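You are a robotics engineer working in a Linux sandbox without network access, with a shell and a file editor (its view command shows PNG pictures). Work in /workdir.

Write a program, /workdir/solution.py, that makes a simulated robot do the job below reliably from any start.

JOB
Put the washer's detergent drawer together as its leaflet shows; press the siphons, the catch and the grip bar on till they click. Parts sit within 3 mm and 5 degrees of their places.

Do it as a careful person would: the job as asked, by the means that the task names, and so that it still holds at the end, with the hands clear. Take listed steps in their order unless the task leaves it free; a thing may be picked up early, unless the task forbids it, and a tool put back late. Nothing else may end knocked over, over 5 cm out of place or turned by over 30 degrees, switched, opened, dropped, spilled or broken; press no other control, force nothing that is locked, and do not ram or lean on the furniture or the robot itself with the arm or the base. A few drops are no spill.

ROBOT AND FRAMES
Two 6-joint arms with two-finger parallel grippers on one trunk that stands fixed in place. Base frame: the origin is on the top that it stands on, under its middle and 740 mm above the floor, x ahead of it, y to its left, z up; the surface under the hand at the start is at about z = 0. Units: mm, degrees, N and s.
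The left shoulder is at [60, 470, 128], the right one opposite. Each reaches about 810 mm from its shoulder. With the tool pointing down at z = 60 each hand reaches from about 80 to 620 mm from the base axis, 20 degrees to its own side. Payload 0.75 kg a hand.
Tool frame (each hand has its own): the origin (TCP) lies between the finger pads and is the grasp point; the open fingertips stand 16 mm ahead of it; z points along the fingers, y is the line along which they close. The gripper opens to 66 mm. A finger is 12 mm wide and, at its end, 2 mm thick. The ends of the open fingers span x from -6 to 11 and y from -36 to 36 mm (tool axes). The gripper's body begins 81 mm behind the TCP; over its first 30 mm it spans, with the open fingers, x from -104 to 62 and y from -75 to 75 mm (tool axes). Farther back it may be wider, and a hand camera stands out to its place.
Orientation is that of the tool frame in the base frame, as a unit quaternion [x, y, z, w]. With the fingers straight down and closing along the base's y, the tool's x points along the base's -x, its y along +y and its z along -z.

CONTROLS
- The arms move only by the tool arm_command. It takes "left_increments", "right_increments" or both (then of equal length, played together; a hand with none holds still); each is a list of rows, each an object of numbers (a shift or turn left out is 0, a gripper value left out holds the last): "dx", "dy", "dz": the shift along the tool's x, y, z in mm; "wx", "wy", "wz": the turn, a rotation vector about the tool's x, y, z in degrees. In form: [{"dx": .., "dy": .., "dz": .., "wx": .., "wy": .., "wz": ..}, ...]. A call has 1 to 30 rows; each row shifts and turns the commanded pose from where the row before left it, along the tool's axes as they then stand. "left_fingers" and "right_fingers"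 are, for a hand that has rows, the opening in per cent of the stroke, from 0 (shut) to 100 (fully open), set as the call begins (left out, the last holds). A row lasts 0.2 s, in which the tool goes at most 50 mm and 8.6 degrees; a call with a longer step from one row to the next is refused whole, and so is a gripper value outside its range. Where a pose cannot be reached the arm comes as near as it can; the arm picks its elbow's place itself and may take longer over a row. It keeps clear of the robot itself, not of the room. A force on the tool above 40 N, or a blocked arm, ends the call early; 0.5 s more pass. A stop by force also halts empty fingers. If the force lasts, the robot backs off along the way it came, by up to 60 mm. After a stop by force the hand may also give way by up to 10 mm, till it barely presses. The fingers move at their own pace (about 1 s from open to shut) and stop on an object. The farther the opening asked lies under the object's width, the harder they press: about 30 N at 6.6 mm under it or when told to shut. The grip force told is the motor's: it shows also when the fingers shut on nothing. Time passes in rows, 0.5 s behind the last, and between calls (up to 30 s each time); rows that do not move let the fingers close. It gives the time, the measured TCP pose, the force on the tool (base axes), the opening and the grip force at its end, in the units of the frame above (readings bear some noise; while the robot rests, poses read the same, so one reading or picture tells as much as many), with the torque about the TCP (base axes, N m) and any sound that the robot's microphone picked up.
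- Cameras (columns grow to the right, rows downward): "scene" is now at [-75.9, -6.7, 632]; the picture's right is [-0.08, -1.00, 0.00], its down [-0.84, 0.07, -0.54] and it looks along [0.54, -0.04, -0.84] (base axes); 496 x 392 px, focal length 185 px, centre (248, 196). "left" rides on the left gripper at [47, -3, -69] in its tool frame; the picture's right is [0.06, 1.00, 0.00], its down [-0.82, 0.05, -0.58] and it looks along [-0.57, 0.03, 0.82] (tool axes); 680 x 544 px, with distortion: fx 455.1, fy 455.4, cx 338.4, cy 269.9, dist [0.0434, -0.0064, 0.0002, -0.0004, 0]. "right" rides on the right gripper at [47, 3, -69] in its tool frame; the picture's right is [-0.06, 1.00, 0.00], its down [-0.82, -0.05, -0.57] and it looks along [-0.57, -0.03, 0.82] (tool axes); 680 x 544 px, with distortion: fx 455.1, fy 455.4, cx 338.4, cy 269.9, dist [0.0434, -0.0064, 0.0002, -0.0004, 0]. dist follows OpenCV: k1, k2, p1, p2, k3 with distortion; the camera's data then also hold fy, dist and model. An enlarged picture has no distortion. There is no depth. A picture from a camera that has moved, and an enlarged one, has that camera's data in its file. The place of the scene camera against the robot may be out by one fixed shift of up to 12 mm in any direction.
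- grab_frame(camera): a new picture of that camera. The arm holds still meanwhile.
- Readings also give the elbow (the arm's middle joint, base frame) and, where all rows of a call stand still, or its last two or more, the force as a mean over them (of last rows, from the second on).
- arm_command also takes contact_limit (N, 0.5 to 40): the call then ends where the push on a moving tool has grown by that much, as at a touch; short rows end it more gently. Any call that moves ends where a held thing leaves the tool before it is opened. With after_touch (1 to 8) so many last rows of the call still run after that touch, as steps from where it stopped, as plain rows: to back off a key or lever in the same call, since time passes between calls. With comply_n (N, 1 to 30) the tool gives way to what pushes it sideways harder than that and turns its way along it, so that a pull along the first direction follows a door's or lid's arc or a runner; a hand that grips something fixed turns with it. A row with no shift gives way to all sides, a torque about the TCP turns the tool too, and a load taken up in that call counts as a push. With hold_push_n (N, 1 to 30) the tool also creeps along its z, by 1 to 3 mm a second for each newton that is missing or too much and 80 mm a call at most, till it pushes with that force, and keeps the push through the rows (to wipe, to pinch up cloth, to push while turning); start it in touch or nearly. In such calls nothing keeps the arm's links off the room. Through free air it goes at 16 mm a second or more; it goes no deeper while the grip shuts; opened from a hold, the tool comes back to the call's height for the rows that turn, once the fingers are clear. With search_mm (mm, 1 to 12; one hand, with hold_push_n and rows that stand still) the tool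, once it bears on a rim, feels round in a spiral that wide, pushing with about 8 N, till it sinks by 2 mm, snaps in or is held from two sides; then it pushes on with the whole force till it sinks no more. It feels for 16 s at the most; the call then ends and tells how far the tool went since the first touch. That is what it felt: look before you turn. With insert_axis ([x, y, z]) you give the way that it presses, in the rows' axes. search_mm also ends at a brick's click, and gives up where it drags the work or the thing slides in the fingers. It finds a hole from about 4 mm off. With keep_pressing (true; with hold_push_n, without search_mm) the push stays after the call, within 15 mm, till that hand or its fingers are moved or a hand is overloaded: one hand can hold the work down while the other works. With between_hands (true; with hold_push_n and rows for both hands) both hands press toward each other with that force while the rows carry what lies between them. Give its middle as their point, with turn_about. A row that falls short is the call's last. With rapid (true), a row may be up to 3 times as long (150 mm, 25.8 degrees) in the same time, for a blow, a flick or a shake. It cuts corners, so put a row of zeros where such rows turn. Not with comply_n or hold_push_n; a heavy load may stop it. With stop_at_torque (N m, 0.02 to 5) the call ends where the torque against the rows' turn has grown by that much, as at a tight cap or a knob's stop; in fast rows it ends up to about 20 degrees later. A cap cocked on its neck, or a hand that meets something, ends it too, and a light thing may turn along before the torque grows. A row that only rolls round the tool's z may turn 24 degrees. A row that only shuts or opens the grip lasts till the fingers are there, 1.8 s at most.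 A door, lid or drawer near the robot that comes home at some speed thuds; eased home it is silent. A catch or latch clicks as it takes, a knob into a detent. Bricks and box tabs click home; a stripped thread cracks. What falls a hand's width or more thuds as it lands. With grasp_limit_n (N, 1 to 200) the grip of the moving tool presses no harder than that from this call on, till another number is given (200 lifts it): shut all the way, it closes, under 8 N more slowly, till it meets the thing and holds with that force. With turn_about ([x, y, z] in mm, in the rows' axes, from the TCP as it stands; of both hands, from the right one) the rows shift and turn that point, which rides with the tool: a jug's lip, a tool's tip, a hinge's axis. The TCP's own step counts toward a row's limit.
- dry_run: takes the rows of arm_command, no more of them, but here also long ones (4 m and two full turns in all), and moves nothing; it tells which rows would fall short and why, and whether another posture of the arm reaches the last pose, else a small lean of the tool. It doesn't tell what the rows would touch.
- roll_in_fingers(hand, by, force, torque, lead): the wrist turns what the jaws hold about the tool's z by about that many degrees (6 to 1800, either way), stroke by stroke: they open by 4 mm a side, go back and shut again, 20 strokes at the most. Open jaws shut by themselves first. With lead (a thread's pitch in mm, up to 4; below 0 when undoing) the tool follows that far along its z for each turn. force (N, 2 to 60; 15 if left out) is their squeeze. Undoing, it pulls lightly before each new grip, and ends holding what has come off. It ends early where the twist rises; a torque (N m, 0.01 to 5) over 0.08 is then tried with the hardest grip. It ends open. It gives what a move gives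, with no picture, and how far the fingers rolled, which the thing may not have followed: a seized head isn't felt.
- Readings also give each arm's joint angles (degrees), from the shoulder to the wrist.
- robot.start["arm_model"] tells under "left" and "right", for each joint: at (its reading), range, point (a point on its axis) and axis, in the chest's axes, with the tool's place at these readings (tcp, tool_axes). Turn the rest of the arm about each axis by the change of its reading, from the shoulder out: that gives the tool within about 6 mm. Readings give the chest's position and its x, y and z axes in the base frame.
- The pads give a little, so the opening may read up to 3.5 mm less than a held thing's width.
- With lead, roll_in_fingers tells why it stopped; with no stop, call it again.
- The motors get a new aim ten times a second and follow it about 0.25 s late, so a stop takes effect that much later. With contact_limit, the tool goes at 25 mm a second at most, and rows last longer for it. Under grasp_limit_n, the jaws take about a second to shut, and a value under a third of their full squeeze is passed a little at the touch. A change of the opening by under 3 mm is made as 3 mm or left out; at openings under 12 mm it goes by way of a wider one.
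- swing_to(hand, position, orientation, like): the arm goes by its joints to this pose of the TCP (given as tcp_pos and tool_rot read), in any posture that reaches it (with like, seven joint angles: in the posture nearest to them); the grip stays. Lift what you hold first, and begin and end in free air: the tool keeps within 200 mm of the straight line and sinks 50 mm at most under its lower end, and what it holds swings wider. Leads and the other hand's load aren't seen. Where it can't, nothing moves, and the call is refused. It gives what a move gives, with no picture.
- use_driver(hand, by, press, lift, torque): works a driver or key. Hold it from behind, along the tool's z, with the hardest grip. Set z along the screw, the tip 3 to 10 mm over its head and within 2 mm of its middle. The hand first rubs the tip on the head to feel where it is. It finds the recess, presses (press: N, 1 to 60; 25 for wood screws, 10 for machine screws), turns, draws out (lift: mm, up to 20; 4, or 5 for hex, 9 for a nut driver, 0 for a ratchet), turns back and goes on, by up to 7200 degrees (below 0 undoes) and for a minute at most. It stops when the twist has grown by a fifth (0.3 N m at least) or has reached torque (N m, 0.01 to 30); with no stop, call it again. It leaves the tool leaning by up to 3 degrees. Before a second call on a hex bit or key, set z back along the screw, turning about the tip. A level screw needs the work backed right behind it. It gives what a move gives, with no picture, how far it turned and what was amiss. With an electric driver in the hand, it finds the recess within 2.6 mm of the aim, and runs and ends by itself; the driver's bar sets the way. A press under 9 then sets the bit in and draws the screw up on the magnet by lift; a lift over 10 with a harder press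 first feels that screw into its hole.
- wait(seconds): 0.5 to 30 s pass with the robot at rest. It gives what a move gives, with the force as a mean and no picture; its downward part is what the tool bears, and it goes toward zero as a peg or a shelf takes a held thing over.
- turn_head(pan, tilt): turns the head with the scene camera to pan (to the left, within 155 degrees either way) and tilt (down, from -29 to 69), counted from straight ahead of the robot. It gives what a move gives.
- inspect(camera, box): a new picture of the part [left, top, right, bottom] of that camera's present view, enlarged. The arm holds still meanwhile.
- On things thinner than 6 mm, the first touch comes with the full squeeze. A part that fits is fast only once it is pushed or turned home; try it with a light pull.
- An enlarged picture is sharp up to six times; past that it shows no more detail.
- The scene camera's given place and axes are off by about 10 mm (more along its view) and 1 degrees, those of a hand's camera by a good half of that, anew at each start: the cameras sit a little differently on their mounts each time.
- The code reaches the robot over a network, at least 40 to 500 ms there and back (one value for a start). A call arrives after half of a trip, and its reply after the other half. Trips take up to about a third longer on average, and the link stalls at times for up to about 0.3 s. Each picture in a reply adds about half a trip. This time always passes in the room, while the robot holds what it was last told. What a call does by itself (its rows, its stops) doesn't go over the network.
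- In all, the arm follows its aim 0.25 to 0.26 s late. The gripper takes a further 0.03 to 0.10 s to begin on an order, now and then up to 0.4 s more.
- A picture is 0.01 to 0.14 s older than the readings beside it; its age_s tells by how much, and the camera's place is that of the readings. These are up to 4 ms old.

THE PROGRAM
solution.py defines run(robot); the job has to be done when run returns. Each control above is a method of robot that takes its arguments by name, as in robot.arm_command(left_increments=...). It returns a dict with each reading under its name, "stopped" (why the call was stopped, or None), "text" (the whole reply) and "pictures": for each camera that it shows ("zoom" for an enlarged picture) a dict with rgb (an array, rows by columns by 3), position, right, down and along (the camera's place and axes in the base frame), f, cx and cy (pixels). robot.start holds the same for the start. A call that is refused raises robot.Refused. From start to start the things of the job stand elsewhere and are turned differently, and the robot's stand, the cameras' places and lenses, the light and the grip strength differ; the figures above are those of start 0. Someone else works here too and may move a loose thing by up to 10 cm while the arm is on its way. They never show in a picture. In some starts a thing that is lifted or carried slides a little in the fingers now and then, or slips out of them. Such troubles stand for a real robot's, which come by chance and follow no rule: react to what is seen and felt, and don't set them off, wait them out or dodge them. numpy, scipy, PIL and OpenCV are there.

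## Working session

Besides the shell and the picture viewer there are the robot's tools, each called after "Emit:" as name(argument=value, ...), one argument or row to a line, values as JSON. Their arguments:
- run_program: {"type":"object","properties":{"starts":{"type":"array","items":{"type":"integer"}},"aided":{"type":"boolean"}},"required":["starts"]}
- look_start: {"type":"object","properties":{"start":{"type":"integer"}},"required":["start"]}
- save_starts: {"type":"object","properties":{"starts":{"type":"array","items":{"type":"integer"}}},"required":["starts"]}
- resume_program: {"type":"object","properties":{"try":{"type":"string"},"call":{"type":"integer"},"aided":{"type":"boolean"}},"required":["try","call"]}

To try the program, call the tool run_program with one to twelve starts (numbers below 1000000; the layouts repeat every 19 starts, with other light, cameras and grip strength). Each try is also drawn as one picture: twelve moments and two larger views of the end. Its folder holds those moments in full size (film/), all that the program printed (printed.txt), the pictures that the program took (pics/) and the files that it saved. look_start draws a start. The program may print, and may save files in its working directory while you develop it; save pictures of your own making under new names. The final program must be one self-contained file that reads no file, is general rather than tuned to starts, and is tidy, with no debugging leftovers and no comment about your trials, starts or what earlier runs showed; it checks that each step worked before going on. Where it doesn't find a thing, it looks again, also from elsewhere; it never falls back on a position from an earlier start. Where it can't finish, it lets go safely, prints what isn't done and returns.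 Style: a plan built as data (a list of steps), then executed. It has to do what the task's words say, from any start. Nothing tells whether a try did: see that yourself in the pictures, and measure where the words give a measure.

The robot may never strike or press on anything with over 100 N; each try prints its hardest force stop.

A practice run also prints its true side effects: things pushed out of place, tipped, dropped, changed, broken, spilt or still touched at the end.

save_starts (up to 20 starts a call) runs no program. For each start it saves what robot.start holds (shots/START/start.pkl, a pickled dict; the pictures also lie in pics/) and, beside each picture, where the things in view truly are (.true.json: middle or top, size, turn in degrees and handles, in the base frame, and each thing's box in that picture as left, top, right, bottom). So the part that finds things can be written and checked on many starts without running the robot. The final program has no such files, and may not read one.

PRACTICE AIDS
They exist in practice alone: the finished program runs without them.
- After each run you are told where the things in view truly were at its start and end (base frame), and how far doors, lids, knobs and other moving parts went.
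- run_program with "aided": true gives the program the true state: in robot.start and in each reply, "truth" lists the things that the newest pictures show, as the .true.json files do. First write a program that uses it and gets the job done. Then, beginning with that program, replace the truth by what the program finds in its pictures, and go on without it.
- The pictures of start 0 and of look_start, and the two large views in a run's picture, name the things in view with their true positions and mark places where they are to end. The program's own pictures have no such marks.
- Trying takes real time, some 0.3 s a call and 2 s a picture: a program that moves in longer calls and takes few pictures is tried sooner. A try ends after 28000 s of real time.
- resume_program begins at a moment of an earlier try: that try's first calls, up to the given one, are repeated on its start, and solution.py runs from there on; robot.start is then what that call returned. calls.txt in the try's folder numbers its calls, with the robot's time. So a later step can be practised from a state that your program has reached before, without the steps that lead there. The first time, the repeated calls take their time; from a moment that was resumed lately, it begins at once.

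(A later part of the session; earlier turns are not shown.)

```bash
cd /workdir && cat dev/d_arm.py dev/e_arm.py
```

```text
# ---------------------------------------------------------------- the robot's build

JOINT_LOW = np.array([-70.0, -60, 7, -170, 13, -170])
JOINT_HIGH = np.array([125.0, 66, 155, 170, 121, 170])
UPPER_ARM, FOREARM, HAND, CROOK = float(np.hypot(300, 60)), 300.0, 200.0, float(np.degrees(np.arctan2(60, 300)))
SIDES = {"left": -1, "right": 1}
TIP, PADS = np.array([3.0, 0.0, 16.0]), np.array([3.0, 0.0, 8.0])


def finger_corners(gap, side):
    """The eight corners of a finger in the tool frame: its tip first, then its root."""
    inner = gap / 2 + 0.15
    tip = [(x, y, z) for x, z in ((-1.95, 16.25), (7.95, 15.75)) for y in (inner, inner + 1.4)]
    root = [(x, y, -44) for x in (-22.1, 21.7) for y in (inner + 5.5, inner + 24.9)]
    return np.array(tip + root) * [1, side, 1]


def block(x, y, z):
    return np.array(list(itertools.product(x, y, z)), float)


def hand_pieces(gap):
    """The hand as convex pieces in the tool frame: the fingers, their roots, rail, motor, bracket, camera."""
    pieces = [finger_corners(gap, side) for side in (-1, 1)]
    pieces += [block((-25, 25), (side * (gap / 2 + 5.5), side * (gap / 2 + 27)), (-82, -44)) for side in (-1, 1)]
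    pieces += [block((-30, 30), (-75, 75), (-112, -81)), block((-32, 32), (-30, 30), (-225, -112))]
    for outline_, half in ((((-103, -90), (-118, -122), (-79, -140), (-30, -135), (-30, -112), (-62, -105)), 24),
                           (((52, -70), (63, -87), (49, -97), (30, -92), (38, -79)), 12)):
        pieces.append(np.array([(x, y, z) for x, z in outline_ for y in (-half, half)], float))
    return pieces


def shoulder(hand):
    return np.array([60.0, -470.0 * SIDES[hand], 128.0])


def links(hand, joints):
    """The tool's pose, and a point on each joint's axis and its direction."""
    side = SIDES[hand]
    base = rot_z(side * joints[0])
    forearm = base @ rot_y(joints[1] + joints[2])
    rolled = forearm @ rot_z(side * joints[3])
    tool = rolled @ rot_y(joints[4]) @ rot_z(side * joints[5])
    elbow = shoulder(hand) + UPPER_ARM * (base @ rot_y(joints[1] + CROOK))[:, 2]
    wrist = elbow + FOREARM * forearm[:, 2]
    points = np.array([shoulder(hand), shoulder(hand), elbow, wrist, wrist, wrist])
    axes = np.array([side * UP, base[:, 1], base[:, 1], side * forearm[:, 2], rolled[:, 1], side * tool[:, 2]])
    return frame(wrist + HAND * tool[:, 2], tool), points, axes


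def forward(hand, joints):
    return links(hand, joints)[0]


def jacobian(hand, joints, point=None):
    """Shift of a point on the tool (mm) and turn (degrees) for a degree of each joint."""
    pose, points, axes = links(hand, joints)
    point = pose[:3, 3] if point is None else point
    return np.r_[np.radians(np.cross(axes, point - points)).T, axes.T]


def inverse(hand, poses):
    """For a pose or an array of them: the joint angles with the elbow up, and the reach left to spare."""
    side = SIDES[hand]
    x, y, z = np.moveaxis(poses[..., :3, 3] - HAND * poses[..., :3, 2] - shoulder(hand), -1, 0)
    span = np.sqrt(x ** 2 + y ** 2 + z ** 2)
    spare, span = UPPER_ARM + FOREARM - span, np.clip(span, 20, UPPER_ARM + FOREARM - 0.01)
    heading, lean = np.arctan2(y, x), np.arctan2(np.hypot(x, y), z)
    upper = lean - np.arccos((UPPER_ARM ** 2 + span ** 2 - FOREARM ** 2) / (2 * UPPER_ARM * span))
    lower = lean + np.arccos((FOREARM ** 2 + span ** 2 - UPPER_ARM ** 2) / (2 * FOREARM * span))
    east, north, up = np.moveaxis(poses[..., :3, :3], (-2, -1), (0, 1))
    out, across = np.cos(heading) * east + np.sin(heading) * north, np.cos(heading) * north - np.sin(heading) * east
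    under, along = np.cos(lower) * out - np.sin(lower) * up, np.sin(lower) * out + np.cos(lower) * up
    joints = [side * heading, upper, lower - upper, side * np.arctan2(across[2], under[2]),
              np.arccos(np.clip(along[2], -1, 1)), side * np.arctan2(along[1], -along[0])]
    return np.degrees(np.stack(joints, -1)) + [0, -CROOK, CROOK, 0, 0, 0], spare


def tool_pose(reply, hand):
    return frame(reply[hand + "_tcp_pos"], Rotation.from_quat(reply[hand + "_tool_rot"]).as_matrix())


def camera_pose(picture):
    left, _, right = np.linalg.svd(np.stack([picture["right"], picture["down"], picture["along"]], 1))
    return frame(picture["position"], left @ right)


def finger_outline(gap):
    """The edges of both fingers that stand out in the hand's own camera."""
    fingers = [finger_corners(gap, side) for side in SIGNS]
    edges = [line(corners[a], corners[b]) for corners in fingers for a, b in ((0, 4), (0, 2), (3, 7))]
    return Shape([box(1, 1, (-300, -299))], marks=edges)


def find_mount(pictures, told, gap):
    """The camera's true pose in the tool frame, from the dark fingers in pictures with different
    backgrounds, and how well the pictures bear it out."""
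    mean = np.mean([picture["rgb"] for picture in pictures], 0, np.float32)
    mean /= mean.mean()
    light = ramp(mean.max(2), 0.6, 0.9)
    fingers, view = Thing("fingers", finger_outline(gap), pose=np.eye(4)), View(pictures[0], told, [], 1)
    points, tangents = (np.concatenate(part)[::2] for part in zip(*fingers.shape.marks))
    outward = points - [finger_corners(gap, side).mean(0) for side in np.sign(points[:, 1])]
    normals = view.normals(fingers.pose, np.stack([points, tangents, outward], 1))[1]
    shifts = block(*(np.arange(-span, span + 1, 1.5) for span in (21, 21, 36))) @ told[:3, :3].T
    pixels, soft = view.project(points - shifts[:, None])[0], cv2.blur(light, (13, 13))
    inside, outside = (soft[tuple(np.clip(pixels + 7 * side * normals, 0, view.size - 1).astype(int).T[::-1])].T
                       for side in SIGNS)
    shown = view.inside(pixels, 8)
    pose = shifted(told, shifts[(((outside - inside) * shown).sum(1) / (shown.sum(1) + 10)).argmax()])
    for rgb, reaches in ((150 * cv2.merge([light] * 3), (14, 10, 8)), (110 * mean, (8, 6, 4, 3))):
        view = View(dict(pictures[0], rgb=rgb), pose, [], 1)
        score, pose = fit([(view, fingers)], {view: (told, doubt(8, 0.5))}, [], reaches).score(view), view.pose
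    return pose, score


# ---------------------------------------------------------------- moving an arm

STROKE = 66.0
ROW_KEYS = ("dx", "dy", "dz", "wx", "wy", "wz")
DEAD_BAND = np.array([0.11, 0.85, 0.32, 0.08, 0.14, 0.08])
SAG = np.array([0.0, -1.15, -0.35, 0.0, 0.0, 0.0])
STICKINESS = np.array([0.3, 7.0, 1.2, 0.3, 0.3, 0.1])
STIFFNESS = np.array([1.4, 4.6, 4.3, 0.9, 1.6, 0.35])  # N m a degree
TOUCH, PUSHES = 10, (9, 16, 22, 27, 31, 35, 39)
# How far an arm may differ from its readings: the joints' zeros, the stand's place, the hand's seat.
BUILD_DOUBT = np.r_[1.5, 1.5, 1, 3, 2, 3, 20, 20, 4, 0.7, 0.7, 3, 1.5, 1.5, 1.5, 0.6, 0.6, 0.6]
ARM_SCATTER = doubt(0.9, 0.16)


class Setback(Exception):
    """Something didn't go as planned; the step is taken up afresh."""


@cache
def hand_cloud(gap):
    """Points over the hand in the tool frame, dense at the fingertips, and the radius each stands for."""
    weights = np.array([(a, b, 40 - a - b) for a in range(41) for b in range(41 - a)]) / 40
    points = np.concatenate([(weights @ piece[ConvexHull(piece).simplices]).reshape(-1, 3)
                             for piece in hand_pieces(gap)])
    size = np.select([points[:, 2] > 0, points[:, 2] > -44], [2.0, 4.5], 14.0)
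    keep = np.unique(np.c_[np.floor(points / size[:, None]), size], axis=0, return_index=True)[1]
    return points[keep], 0.6 * (size[keep] - 1.5)


def between_pads(hold, like):
    """A part's pose in the tool frame, slid and swivelled between the pads to be as near as can be to another."""
    return nudged(hold, twist_between(hold, like, PADS) * [1, 0, 1, 0, 1, 0], PADS)


class Arm:
    """One arm. It learns from its camera how its true pose differs from its readings. What it holds, its load,
    has the pose `hold` in the true tool frame, and `grip` in the tool frame as the joints tell it."""

    def __init__(self, robot, hand):
        self.robot, self.hand, self.mate = robot, hand, None
        self.lens = robot.start["pictures"][hand]
        self.told_mount = inv(tool_pose(robot.start, hand)) @ camera_pose(self.lens)
        self.mount, self.stand, self.balance = self.told_mount, np.eye(4), np.ones(3)
        self.errors, self.covariance, self.fixes = np.zeros(18), np.diag(BUILD_DOUBT ** 2), []
        self.load = self.hold = self.grip = self.held_gap = None
        self.clicked = False
        self.read(robot.start)
        self.aim, self.lag = self.joints, SAG
        self.home = inverse(hand, frame([260, -420 * SIDES[hand], 260], rot_y(180)))[0]

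    def read(self, reply):
        self.joints = np.delete(np.array(reply[self.hand + "_joint angles"], float), 2)
        self.joints = self.joints_at(tool_pose(reply, self.hand))
        self.gap, self.force = float(reply[self.hand + "_finger_gap"]), reply[self.hand + "_wrist_force"]
        self.clicked |= any(word in str(reply.get("heard")) for word in ("snap", "click"))
        if self.load:
            self.load.pose = self.tool() @ self.grip

    def note_grip(self, view):
        """Takes in the load's pose, as measured along with this view of the arm's own camera."""
        self.hold = between_pads(self.hold, self.mount @ inv(view.pose) @ self.load.pose)
        self.grip = inv(self.tool()) @ self.load.pose

    def joints_at(self, told):
        """The joint angles, near the present ones, at which the tool reads this pose."""
        joints = self.joints
        for _ in range(2):
            rates = jacobian(self.hand, joints)
            miss = twist_between(forward(self.hand, joints), told)
            joints = joints + np.linalg.solve(rates.T @ rates + 1e-3 * np.eye(6), rates.T @ miss)
        return joints

    def build(self, errors):
        """The stand's pose in the world, the joints' zeros and the tool's pose on the wrist."""
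        return nudged(self.stand, errors[6:12]), errors[:6], frame(errors[12:15], rot(errors[15:]))

    def tool(self, joints=None, errors=None):
        stand, zeros, seat = self.build(self.errors if errors is None else errors)
        return stand @ forward(self.hand, (self.joints if joints is None else joints) + zeros) @ seat

    def reach(self, poses, spare):
        """The joint angles for an array of tool poses, and which of these the arm can take with ease."""
        stand, zeros, seat = self.build(self.errors)
        joints, left = inverse(self.hand, inv(stand) @ poses @ inv(seat))
        joints = joints - zeros
        return joints, ((joints > JOINT_LOW) & (joints < JOINT_HIGH)).all(-1) & (left >= spare)

    def solve(self, pose, spare=15):
        joints, able = self.reach(pose, spare)
        return joints if able else None

    def cloud(self, joints, gap):
        """World points over the hand and the links, and the radius each stands for."""
        stand, zeros, _ = self.build(self.errors)
        points, radii = hand_cloud(round(gap))
        root, elbow, wrist = links(self.hand, joints + zeros)[1][1:4]
        bones = np.r_[np.linspace(0.4 * root + 0.6 * elbow, elbow, 6), np.linspace(elbow, wrist, 14)]
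        return np.r_[apply(self.tool(joints), points), apply(stand, bones)], np.r_[radii, [48] * len(bones)]

    def hulls(self, joints):
        """The hand, the upper arm and the forearm as convex pieces in the world."""
        stand, zeros, _ = self.build(self.errors)
        bones = apply(stand, links(self.hand, joints + zeros)[1][1:4])
        cube = block(*[(-32, 32)] * 3)
        return [apply(self.tool(joints), piece) for piece in hand_pieces(self.gap)] + [
            np.r_[start + cube, end + cube] for start, end in zip(bones, bones[1:])]

    def sensitivity(self, joints):
        """How the camera's pose changes with each of the errors."""
        camera = self.tool(joints) @ self.mount
        return np.stack([twist_between(camera, self.tool(joints, self.errors + step) @ self.mount) / 0.1
                         for step in 0.1 * np.eye(18)], 1)

    def camera_doubt(self, joints):
        rates = self.sensitivity(joints)
        return rates @ self.covariance @ rates.T + ARM_SCATTER

    def learn(self, joints, camera, covariance):
        """Takes in that the camera was seen to stand there, and refits the errors to all such fixes."""
        self.fixes.append((joints, camera, np.linalg.inv(covariance + ARM_SCATTER), self.sensitivity(joints)))
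        for _ in range(3):
            matrix = np.diag(BUILD_DOUBT ** -2)
            vector = -matrix @ self.errors
            for joints, camera, weight, rates in self.fixes:
                miss = twist_between(self.tool(joints) @ self.mount, camera)
                weight = weight / (1 + miss @ weight @ miss / 30) if len(self.fixes) > 2 else weight
                matrix = matrix + rates.T @ weight @ rates
                vector = vector + rates.T @ weight @ miss
            self.errors = self.errors + np.linalg.solve(matrix, vector)
        self.covariance = np.linalg.inv(matrix)

    def send(self, aims, **options):
        """Commands these joint angles, one to a row. Returns why the arm didn't get there, or None."""
        rows = []
        while len(rows) < len(aims):
            step = inv(forward(self.hand, ([self.aim] + aims)[len(rows)])) @ forward(self.hand, aims[len(rows)])
            if norm(step[:3, 3]) > 48 or norm(rotvec(step)) > 8.3:
                aims.insert(len(rows), (([self.aim] + aims)[len(rows)] + aims[len(rows)]) / 2)
            else:
                rows.append(dict(zip(ROW_KEYS, map(float, [*step[:3, 3], *rotvec(step)]))))
        for first in range(0, len(rows), 30):
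            reply = self.robot.arm_command(**{self.hand + "_increments": rows[first:first + 30]}, **options)
            for arm in (self, self.mate):
                arm.read(reply)
            self.aim = aims[first:first + 30][-1]
            if reply["stopped"] or "out of reach" in reply["text"] or np.abs(self.aim - self.joints).max() > 12:
                self.resume()
                return reply["stopped"] or "short of its aim"
        return None

    def play(self, aims):
        trouble = self.send(aims + aims[-1:] * min(2, -len(aims) % 30))
        if self.load and self.gap < 0.4 * self.held_gap:
            part, self.load = self.load, None
            raise Setback(f"the {part.name} has slipped out of the fingers")
        if trouble:
            raise Setback(f"the {self.hand} arm was {trouble}")

    def follow(self, path, trust=0.45):
        """Goes along a path of joint angles, aiming far enough ahead to overcome the joints' friction."""
        aims, slack, last = [], np.zeros(6), self.joints
        for joints in path:
            slack, last = np.clip(slack + (joints - last) / 0.3, -1, 1), joints
            aims.append(joints + self.lag + DEAD_BAND * slack)
        self.play(aims)
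        self.lag = np.clip(self.lag + trust * np.clip(path[-1] - self.joints, -1.5, 1.5), SAG - 2.5, SAG + 2.5)

    def travel(self, goal):
        """Goes straight by its joints, gently at both ends."""
        start = self.joints
        poses = [forward(self.hand, joints) for joints in np.linspace(start, goal, 7)]
        steps = np.array([twist_between(*pair) for pair in zip(poses, poses[1:])])
        rows = np.maximum(np.linalg.norm(steps[:, :3], axis=1) / 30, np.linalg.norm(steps[:, 3:], axis=1) / 5.3).sum()
        rows *= 1.3 if self.load else 1.0
        stops = np.linspace(start, goal, 2 + int(rows / 26))
        for first, last in zip(stops, stops[1:]):
            self.follow([first + share * (last - first) for share in eased(rows / (len(stops) - 1) + 1)], trust=0.3)

    def line(self, goal, pace):
        """The joint angles along a straight way of the tool, about `pace` mm to a row."""
        start = self.tool()
        twist = twist_between(start, goal)
        path = [self.solve(blend(start, goal, share), 2)
                for share in eased(max(norm(twist[:3]), 4 * norm(twist[3:])) / pace)]
        if any(joints is None for joints in path):
            raise Setback(f"the way is out of the {self.hand} arm's reach")
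        return path

    def glide(self, goal, pace=10.0, trust=0.3):
        self.follow(self.line(goal, pace), trust=trust)

    def fine_step(self, points, shifts):
        """The small change of the joints that shifts these points of the tool so, sparing the sticky joints."""
        stand, zeros, _ = self.build(self.errors)
        tool = self.tool()
        rates = [jacobian(self.hand, self.joints + zeros, point) for point in apply(inv(stand) @ tool, points)]
        rows = np.concatenate([stand[:3, :3] @ rate[:3] * [[1], [1], [0.6]] for rate in rates]) / np.sqrt(len(points))
        wanted = (shifts * np.array([1, 1, 0.6]) + 0 * points).ravel() / np.sqrt(len(points))
        matrix = rows.T @ rows + 0.2 * rates[0][3:].T @ rates[0][3:] + np.diag(STICKINESS ** 2)
        return np.linalg.solve(matrix, rows.T @ wanted)

    def settle(self, goal, points, across=0.8, down=2.0, tries=4):
        """Corrects the pose till these points of the tool are that near their places. If the hand comes to
        bear on something, it eases off instead."""
        for _ in range(tries):
            if self.force[2] > TOUCH:
                return self.glide(shifted(self.tool(), 2.5 * UP), trust=0)
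            miss = apply(goal, points) - apply(self.tool(), points)
            aside, turn = np.linalg.norm(miss[:, :2], axis=1).max(), norm(rotvec(inv(goal) @ self.tool()))
            if aside > 3 or np.abs(miss[:, 2]).max() > 4 or turn > 1.2:
                self.glide(goal)
            elif aside > across or np.abs(miss[:, 2]).max() > down:
                self.follow([self.joints + self.fine_step(points, miss)])
            else:
                break

    def wiggle(self, aside, onward, points, sway):
        """Moves the aim by one small motion of the tool at once and by another one evenly, while these
        points of the tool sway by the given x and y, a pair to a row."""
        tool = self.tool()
        here, start, end = self.reach(np.array([tool, aside @ tool, onward @ aside @ tool]), 0)[0]
        sway = sway @ np.array([self.fine_step(points, shift) for shift in (X, Y)])
        self.play([self.aim + (start - here) * min(1, row / 3) + (end - start) * row / len(sway) + step
                   for row, step in enumerate(sway, 1)])

    def press(self, point):
        """Aims ever farther past a point of the tool, so that the soft joints press it straight down,
        till there is a click; then lets up."""
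        start, last = self.aim, 0
        per_newton = -np.degrees(jacobian(self.hand, self.joints, apply(inv(self.stand), point))[2]) / 1000 / STIFFNESS
        for push in PUSHES:
            heard = self.clicked
            if self.send([start + per_newton * force for force in np.linspace(last, push, 5)[[1, 2, 3, 4, 4, 4]]]):
                return
            note("push", n=push, force=self.force, at=self.load.middle, gap=self.gap)
            last = push
            if heard or self.clicked and push > 20 or norm(self.force) > 36:
                break
        self.play([start + per_newton * force for force in np.linspace(last, 0, 7)])

    def relax(self):
        """Takes the aim back to where the arm stands, so that it neither presses nor springs."""
        self.follow([self.joints], 0)

    def resume(self):
        """Gives the arm an absolute aim where it stands, so that further steps start from a known pose."""
        self.aim, aim = self.joints, self.joints + self.lag
        pose = forward(self.hand, aim)
        with suppress(self.robot.Refused):
            self.read(self.robot.swing_to(
                hand=self.hand, position=pose[:3, 3].tolist(), like=np.insert(aim, 2, 0).tolist(),
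                orientation=Rotation.from_matrix(pose[:3, :3]).as_quat().tolist()))
            self.aim = aim

    def set_gap(self, gap, rows=6):
        self.send([self.aim] * rows, **{self.hand + "_fingers": float(np.clip(100 * gap / STROKE, 0, 100))})


def eased(count):
    """Shares of a way, from row to row, with a gentle start and end."""
    shares = np.linspace(0, 1, int(np.ceil(max(count, 0.5))) + 1)[1:]
    return shares ** 2 * (3 - 2 * shares)


def swaying(radius, rows, turns=(3.1, 4.2)):
    """Shifts along x and y, from row to row, that sweep a small square and die down."""
    row = np.arange(1, rows + 1)[:, None]
    return radius * np.minimum(np.minimum(row / 2, (rows - row) / 3), 1) * np.sin(2 * np.pi * row * turns / 26)
```

```bash
cd /workdir && cat dev/i_hands.py
```

```text
# ---------------------------------------------------------------- taking and leaving parts

FINGERTIPS = np.array([TIP + 8 * X, TIP - 8 * X])


def confirm(bench, arm, part):
    """Checks a loose part's pose once more from just above it; returns it as this arm has to aim for it."""
    view, expected, results = bench.look(arm), part.pose, []
    shifts = sweep(view, [part], bench.things, [np.eye(4)], 6 * view.f / norm(part.middle - view.middle))
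    for part.pose in [expected] + [pan(view, part.middle, pixels) @ expected for _, pixels in shifts]:
        results.append((refine(part.sightings + [view], part, bench.things, doubt(2.5, 2), 3), part.pose))
    result, part.pose = max(results, key=lambda entry: entry[0].score(part) + entry[0].score(view))
    note("pregrasp", view, [part], score=result.score(view), all=result.score(part), colour=overlap(view, part, *colour_masks(view, part, bench.things)), n=result.counts.get((view, part)), moved=twist_between(expected, part.pose, part.middle), arm=twist_between(view.pose, arm.tool() @ arm.mount, part.middle)[:3])
    if result.counts.get((view, part), 0) > 15 and result.score(view) < 0.45:
        part.pose = expected
        raise Setback(f"the {part.name} isn't where it was")
    return arm.tool() @ arm.mount @ inv(view.pose) @ part.pose


def take(bench, part, way):
    """Grips a loose part."""
    arm, part.pose = way.arm, way.pose
    part.tried.append(way.grasp)
    bench.park(arm.mate)
    bench.move(arm, arm.solve(backed(way.tool, STANDOFF), 0))
    way.pose = confirm(bench, arm, part)
    arm.set_gap(way.opening)
    for back, across, down in ((22, 1.5, 4), (0, 1.2, 1.5)):
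        arm.glide(backed(way.tool, back))
        arm.settle(backed(way.tool, back), FINGERTIPS, across, down)
    reached = inv(arm.tool()) @ way.pose
    miss = twist_between(np.eye(4), inv(way.tool) @ arm.tool())
    arm.set_gap(0, 8)
    note("gripped", gap=arm.gap, width=way.width, miss=miss, after=twist_between(np.eye(4), inv(way.tool) @ arm.tool()))
    part.sightings = []
    if not max(0.8, way.width - 4) < arm.gap < way.width + 2.5:
        let_go(arm, max(way.opening, arm.gap + 8))
        raise Setback(f"the fingers didn't close on the {part.name} as they should")
    arm.load, arm.held_gap = part, arm.gap
    arm.grip = arm.hold = between_pads(inv(way.grasp), reached)


def lift(bench, arm, least):
    """Takes the hand straight up by that much at least, and on till it is clear of all things."""
    goals = [shifted(arm.tool(), height * UP) for height in np.arange(least, 110, 10)]
    goals = [goal for goal in goals if arm.solve(goal, 5) is not None]
    if goals:
        arm.glide(next((goal for goal in goals if bench.room(arm, arm.solve(goal, 5)) > 8), goals[-1]), 7)


def let_go(arm, opening):
    """Opens the fingers and draws them back the way they point."""
    arm.load = None
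    arm.relax()
    arm.set_gap(opening)
    arm.glide(backed(arm.tool(), 25), 5, 0)
    arm.glide(backed(arm.tool(), STANDOFF - 25))
    arm.set_gap(STROKE, 4)


def grip_doubt(arm, slide, swivel):
    """The covariance of a held part's pose, if it may have slid and swivelled so far between the pads."""
    tool = arm.tool()
    rates = carried(apply(tool, PADS), arm.load.middle) @ np.kron(np.eye(2), tool[:3, :3])
    return rates @ doubt((slide, 0.2, slide), (0.5, swivel, 0.3)) @ rates.T


def track(bench, arm, views, slide, swivel):
    """Finds what the arm holds in pictures, the first by its own camera. It may be off by so much between
    the pads, or by much more if it has slid. Returns the score."""
    part, tool, view = arm.load, views[0].pose @ inv(arm.mount), views[-1]
    expected = tool @ arm.hold
    best = 0.0, expected
    for slide, swivel, lead in ((slide, swivel, 0), (6, 20, 0.07)):
        part.pose, steps = expected, int(swivel * np.radians(part.shape.radius) / 0.6)
        covariance = grip_doubt(arm, slide, swivel) + doubt(0.2, 0.1)
        motions = [nudged(np.eye(4), np.r_[0, 0, 0, angle * tool[:3, 1]], apply(tool, PADS))
                   for angle in np.linspace(-2.5, 2.5, 2 * steps + 1) * swivel * (steps > 0)]
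        reach = 2.5 * slide * view.f / norm(part.middle - view.middle) + 4
        starts = [pan(view, part.middle, pixels) @ motion @ expected
                  for motion, pixels in sweep(view, [part], bench.things, motions, reach)]
        starts = [tool @ between_pads(arm.hold, inv(tool) @ start) for start in starts]
        hops = [WALL * side * axis for axis in expected[:3, :3].T for side in SIGNS if abs(axis @ tool[:3, 1]) < 0.5]
        score = best_fit(views, part, bench.things, [expected] + starts, (expected, covariance), hops)
        if lead: note("widetrack", score=score, before=best[0], moved=twist_between(expected, part.pose, part.middle))
        if score > best[0] + lead:
            best = score, part.pose
        if score > 0.64:
            break
    score, part.pose = best
    note("tracked", moved=twist_between(expected, part.pose, part.middle))
    arm.note_grip(views[0])
    return score


def set_down(bench, way):
    """Puts the held part down on a free spot, to take it again in another way."""
    arm, part = way.arm, way.arm.load
    bench.move(arm, arm.solve(shifted(way.tool, LIFT * UP), 0))
    picture, joints = bench.photograph(arm)
    track(bench, arm, [bench.view(arm, joints, picture)], 2.5, 5)
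    goal = nearest_twin(part, way.pose, part.pose) @ inv(arm.grip)
    arm.glide(shifted(goal, 12 * UP))
    with suppress(Setback):
        arm.glide(goal, 2, 0)
    let_go(arm, way.opening)


# ---------------------------------------------------------------- fitting a part into its seat

# How far the drawer may slide on its mat from one look to the next.
SLIDE = doubt((2.2, 2.2, 0.01), (0.01, 0.01, 0.7))


class Fitting:
    """Steers the part that an arm holds into its seat, while the other hand's camera watches."""

    def __init__(self, bench, step, way):
        self.bench, self.step, self.way = bench, step, way
        self.arm, self.part, self.host = way.arm, bench.parts[step.part], bench.find(step.host)
        corners = self.part.shape.bounds.corners
        self.feet = corners[corners[:, 2] == corners[:, 2].min()]
        self.views, self.priors = {}, {}

    @property
    def seat(self):
        return seat_of(self.bench, self.step)

    @property
    def miss(self):
        """From each of the part's lower corners to its place."""
        return apply(self.seat, self.feet) - apply(self.part.pose, self.feet)

    @property
    def height(self):
        return -self.miss[:, 2].min()

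    @property
    def in_line(self):
        return np.abs(self.miss[:, :2]).max() < 4

    def goal(self, height):
        return shifted(self.seat, height * UP) @ inv(self.arm.grip)

    def sight(self, arm):
        """An enlarged picture of the part and its seat, placed by the drawer as that was last seen."""
        bench, corners, seat = self.bench, self.part.shape.bounds.corners, self.seat
        around = seat[:3, 3] + block((-50, 50), (-50, 50), (45,))
        picture, joints = bench.photograph(arm, np.r_[apply(self.part.pose, corners), apply(seat, corners), around])
        view, own, earlier = bench.view(arm, joints, picture), arm.camera_doubt(joints), self.views.get(arm)
        if earlier is not None:
            change = min(1, 0.15 + norm(view.middle - earlier.middle) / 20) ** 2
            view.pose = blend(earlier.pose @ inv(earlier.told) @ view.told, view.told, change / 2)
            view.score, own = earlier.score, own * change
        expected, drawer, middle = view.pose, [bench.body] + bench.fitted, bench.body.middle
        slid = carried(middle, view.middle) @ SLIDE @ carried(middle, view.middle).T
        pairs = [(view, thing) for thing in drawer]
        score = fit(pairs, {view: (expected, 2 * own + slid)}, bench.things, (6, 4, 3)).score(view)
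        if score < max(view.score - 0.04, 0.66):
            nearby, view.pose, away = view.pose, expected, unit((middle - view.middle) * [1, 1, 0])
            slides = [nudged(np.eye(4), np.r_[shift * away, yaw * UP], middle)
                      for shift in (-5, 0, 5) for yaw in (-2.4, -1.2, 0, 1.2, 2.4)]
            farther = place_camera(view, drawer, bench.things, 2 * (own + slid), slides).score(view)
            score, view.pose = (farther, view.pose) if farther > score + 0.03 else (score, nearby)
        self.views[arm], self.priors[arm], view.score = view, (expected, own), score
        return view

    def look(self):
        """Takes a picture with each hand, and finds in them what the part goes on."""
        bench, body, host = self.bench, self.bench.body, self.host
        views = [self.sight(arm) for arm in (self.arm, self.arm.mate)]
        body.score = views[1].score
        note("sight", score=[v.score for v in views])
        if body.score < 0.45:
            for view in views: note("badsight", view, [body])
            raise Setback("the drawer body isn't where it was")
        if host is not body and fit_seated(views, host, bench.things, seat_of(bench, STEPS[host.name])) > 0.45:
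            host.on_body = inv(body.pose) @ host.pose
        bench.place_fitted()
        return views

    def reconcile(self, prior, carrier):
        """Fits both cameras, the drawer, which may have slid, and the parts to the pictures at once.
        The part's expected pose is given in the frame of its carrier."""
        bench, body = self.bench, self.bench.body
        hosts = {part: bench.find(STEPS[part.name].host) for part in bench.fitted}
        things = {part: (inv(host.pose) @ seat_of(bench, STEPS[part.name]), PLAY) for part, host in hosts.items()}
        things.update({body: (body.pose, SLIDE), self.part: prior})
        views = {view: self.priors[arm] for arm, view in self.views.items()}
        held = [self.part] * (carrier is not body)
        groups = [([thing for thing in things if thing not in held], (1.5, 3.5)), ([self.views[self.arm]] + held, (1.5, 3.5))]
        fit_widely(list(itertools.product(views, things)), {**views, **things}, bench.things,
                   {self.part: carrier, **hosts}, groups + [([part], (1.0,)) for part in hosts])
        for part in hosts:
            part.on_body = inv(body.pose) @ part.pose

    def see(self, slide=1.0, swivel=1.5):
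        """Measures the held part against its seat; it may have moved between the pads by so much."""
        arm, views = self.arm, self.look()
        score = track(self.bench, arm, views, slide, swivel)
        self.reconcile((inv(arm.mount) @ arm.hold, grip_doubt(arm, slide, swivel)), views[0])
        arm.note_grip(views[0])
        for v in views: note("track", v, [self.part, self.bench.body], score=score)
        note("  at", miss=self.miss[[0, 3]].ravel(), pressed=self.arm.tool()[2, 3] - self.arm.tool(self.arm.aim - self.arm.lag)[2, 3], force=self.arm.force[2])
        if score < 0.35:
            raise Setback(f"the {self.part.name} isn't seen in the hand")

    def post_watcher(self):
        """Takes the other hand's camera to where it adds most to the holding hand's own."""
        bench, arm, part = self.bench, self.arm, self.part
        now, distance = (arm.joints, part.pose), max(200, 2.2 * part.shape.radius)
        seated = arm.reach(self.goal(0), 0)[0], self.seat
        posts = bench.viewpoints(arm.mate, (part.middle + apply(self.seat, part.shape.middle)) / 2,
                                 (distance, distance + 60), (24, 36, 50), (now[0], seated[0]))
        costs = np.zeros(len(posts))
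        for (arm.joints, part.pose), weight in ((seated, 0.3), (now, 1)):
            own = 0.3 * bench.insights(arm, [arm.joints], part)[0]
            costs += [weight * vagueness(part, own + more) for more in bench.insights(arm.mate, posts, part)]
        bench.take_best(arm.mate, posts, costs)

    def measure(self):
        """The first look at the held part over its seat."""
        self.post_watcher()
        self.see(2.5, 5)
        if back_to_front(list(self.views.values()), self.part, self.bench.things):
            self.way.tries = 0
            raise Setback(f"the {self.part.name} is held back to front")

    def feel(self, drop, sway, lever=0.0):
        """Goes down so far, swaying, and corrects what the part is off to the sides and tilted. A part that
        has turned in the fingers is tilted back further by `lever`, to bear on its high end."""
        arm, middle = self.arm, apply(self.part.pose, self.feet).mean(0)
        twist = twist_between(self.part.pose, shifted(self.seat, -self.miss[:, 2].mean() * UP), middle)
        closing = arm.tool()[:3, 1]
        tilt = 0.7 * twist[3:] * [1, 1, 0] + lever * (twist[3:] @ closing) * closing
        aside = nudged(np.eye(4), np.clip(0.7 * twist, -2, 2) * [1, 1, 0, 0, 0, 1], middle)
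        onward = nudged(np.eye(4), np.r_[0, 0, -drop, np.clip(tilt, -2.5, 2.5)], middle)
        arm.wiggle(aside, onward, apply(arm.grip, self.feet), sway)

    def pass_lip(self, lip):
        """Feels the part past an edge that lies so high over its seat; tells whether it went in."""
        stalls, lowest = 0, self.height
        while self.height > lip - 2.5:
            before, askew = self.height, np.ptp(self.miss[:, 2])
            if stalls > 3 or askew > 13:
                return False
            if askew > 3 and before - askew < lip:
                self.feel(np.clip(4 - askew / 2, 0, 2), swaying(2.2 + 0.3 * stalls, 26, (1, 1.5)), lever=0.9)
            elif before > lip + 8:
                self.feel(before - lip - 3, swaying(0.8, 6 + int(before - lip) // 3))
            else:
                self.feel(1.2 if stalls and before < lip + 2 else 3.5, swaying(1.6 + 0.4 * stalls, 26))
            self.see()
            touching = self.height - np.ptp(self.miss[:, 2]) < lip + 1.5
            stalls = stalls + (1 if touching else 0.5) if self.height > lowest - 0.8 else 0
            lowest = min(lowest, self.height)
        return self.in_line

    def insert(self):
        """Gets the part past all the edges on the way to its seat."""
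        arm, top = self.arm, self.step.lips[0]
        self.bench.move(arm, arm.solve(shifted(self.way.tool, (top + RISE) * UP), 0))
        arm.glide(self.goal(top + 16))
        self.measure()
        for _ in range(4):
            arm.glide(self.goal(top + 12), 3)
            arm.glide(self.goal(top + 3.5), 2)
            self.see()
            if all(self.pass_lip(lip) for lip in self.step.lips):
                return
            note("retry")
            arm.glide(shifted(arm.tool(), (top + 16 + self.miss[:, 2].max()) * UP), 4, 0)
            self.see()
        raise Setback(f"the {self.part.name} doesn't go in")

    def lower(self):
        """Takes the part down to its seat between the guides that it has entered."""
        for _ in range(4):
            lowest = -self.miss[:, 2].mean()
            if lowest < 1 or lowest < 3 and self.arm.force[2] > 9 or not self.in_line:
                break
            self.feel(lowest + 1, swaying(0.8, 6 + int(lowest / 3)))
            self.see()
        if not self.in_line or self.height > 8:
            raise Setback(f"the {self.part.name} doesn't go down to its seat")

    def press(self):
        """Takes the part down and presses it on till it clicks."""
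        self.feel(self.height - 1, swaying(0.8, 6 + int(self.height / 3)))
        self.arm.press(self.part.middle)
        self.part.clicked |= self.arm.clicked
        if not self.part.clicked:
            self.see(2.5, 4)
            if engaged(self.bench, self.step):
                let_go(self.arm, self.way.opening)
            raise Setback(f"the {self.part.name} doesn't click")

    def check(self):
        """Looks at the part with both cameras once it is let go. It is taken to sit in its seat unless the
        pictures bear out another pose better."""
        bench, part = self.bench, self.part
        views, seat = self.look(), self.seat
        starts = [part.pose] + [shifted(seat, height * UP) for height in (2, 4, 7)]
        loose = best_fit(views, part, bench.things, starts, (seat, doubt(3, 3))) - 0.06, part.pose
        snug = fit_seated(views, part, bench.things, seat), part.pose
        score, part.pose = max(loose, snug, key=lambda entry: entry[0])
        self.reconcile((inv(bench.body.pose) @ part.pose, PLAY), bench.body)
        note("check", views[0], [part, bench.body], score=score, loose=loose[0] - snug[0], off=twist_between(self.seat, part.pose, part.middle))
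        note("check", views[1], [part, bench.body])
        if score < 0.45 or not seated(bench, self.step):
            raise Setback(f"the {part.name} isn't seen in its seat")

    def carry_out(self):
        self.arm.clicked = False
        if engaged(self.bench, self.step):
            self.measure()
        else:
            self.part.clicked = False
            self.insert()
        if self.step.clicks:
            self.press()
        else:
            self.lower()
        let_go(self.arm, self.way.opening)
        self.check()


def seat_of(bench, step):
    """The pose in which the step's part is to end."""
    part = bench.parts[step.part]
    return nearest_twin(part, bench.find(step.host).pose @ frame(step.seat), part.pose)


def misfit(bench, step):
    """The twist by which the step's part, as last seen, is off its seat."""
    part = bench.parts[step.part]
    return twist_between(seat_of(bench, step), part.pose, part.middle)


def engaged(bench, step):
    """Whether the part is past all the edges on the way to its seat."""
    off = misfit(bench, step)
    return norm(off[:2]) < 4 and off[2] < step.lips[-1] - 2 and norm(off[3:]) < 8


def seated(bench, step):
    off = misfit(bench, step)
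    return bench.parts[step.part].clicked == step.clicks and np.abs(off[:3]).max() < 3 and norm(off[3:]) < 4.5
```

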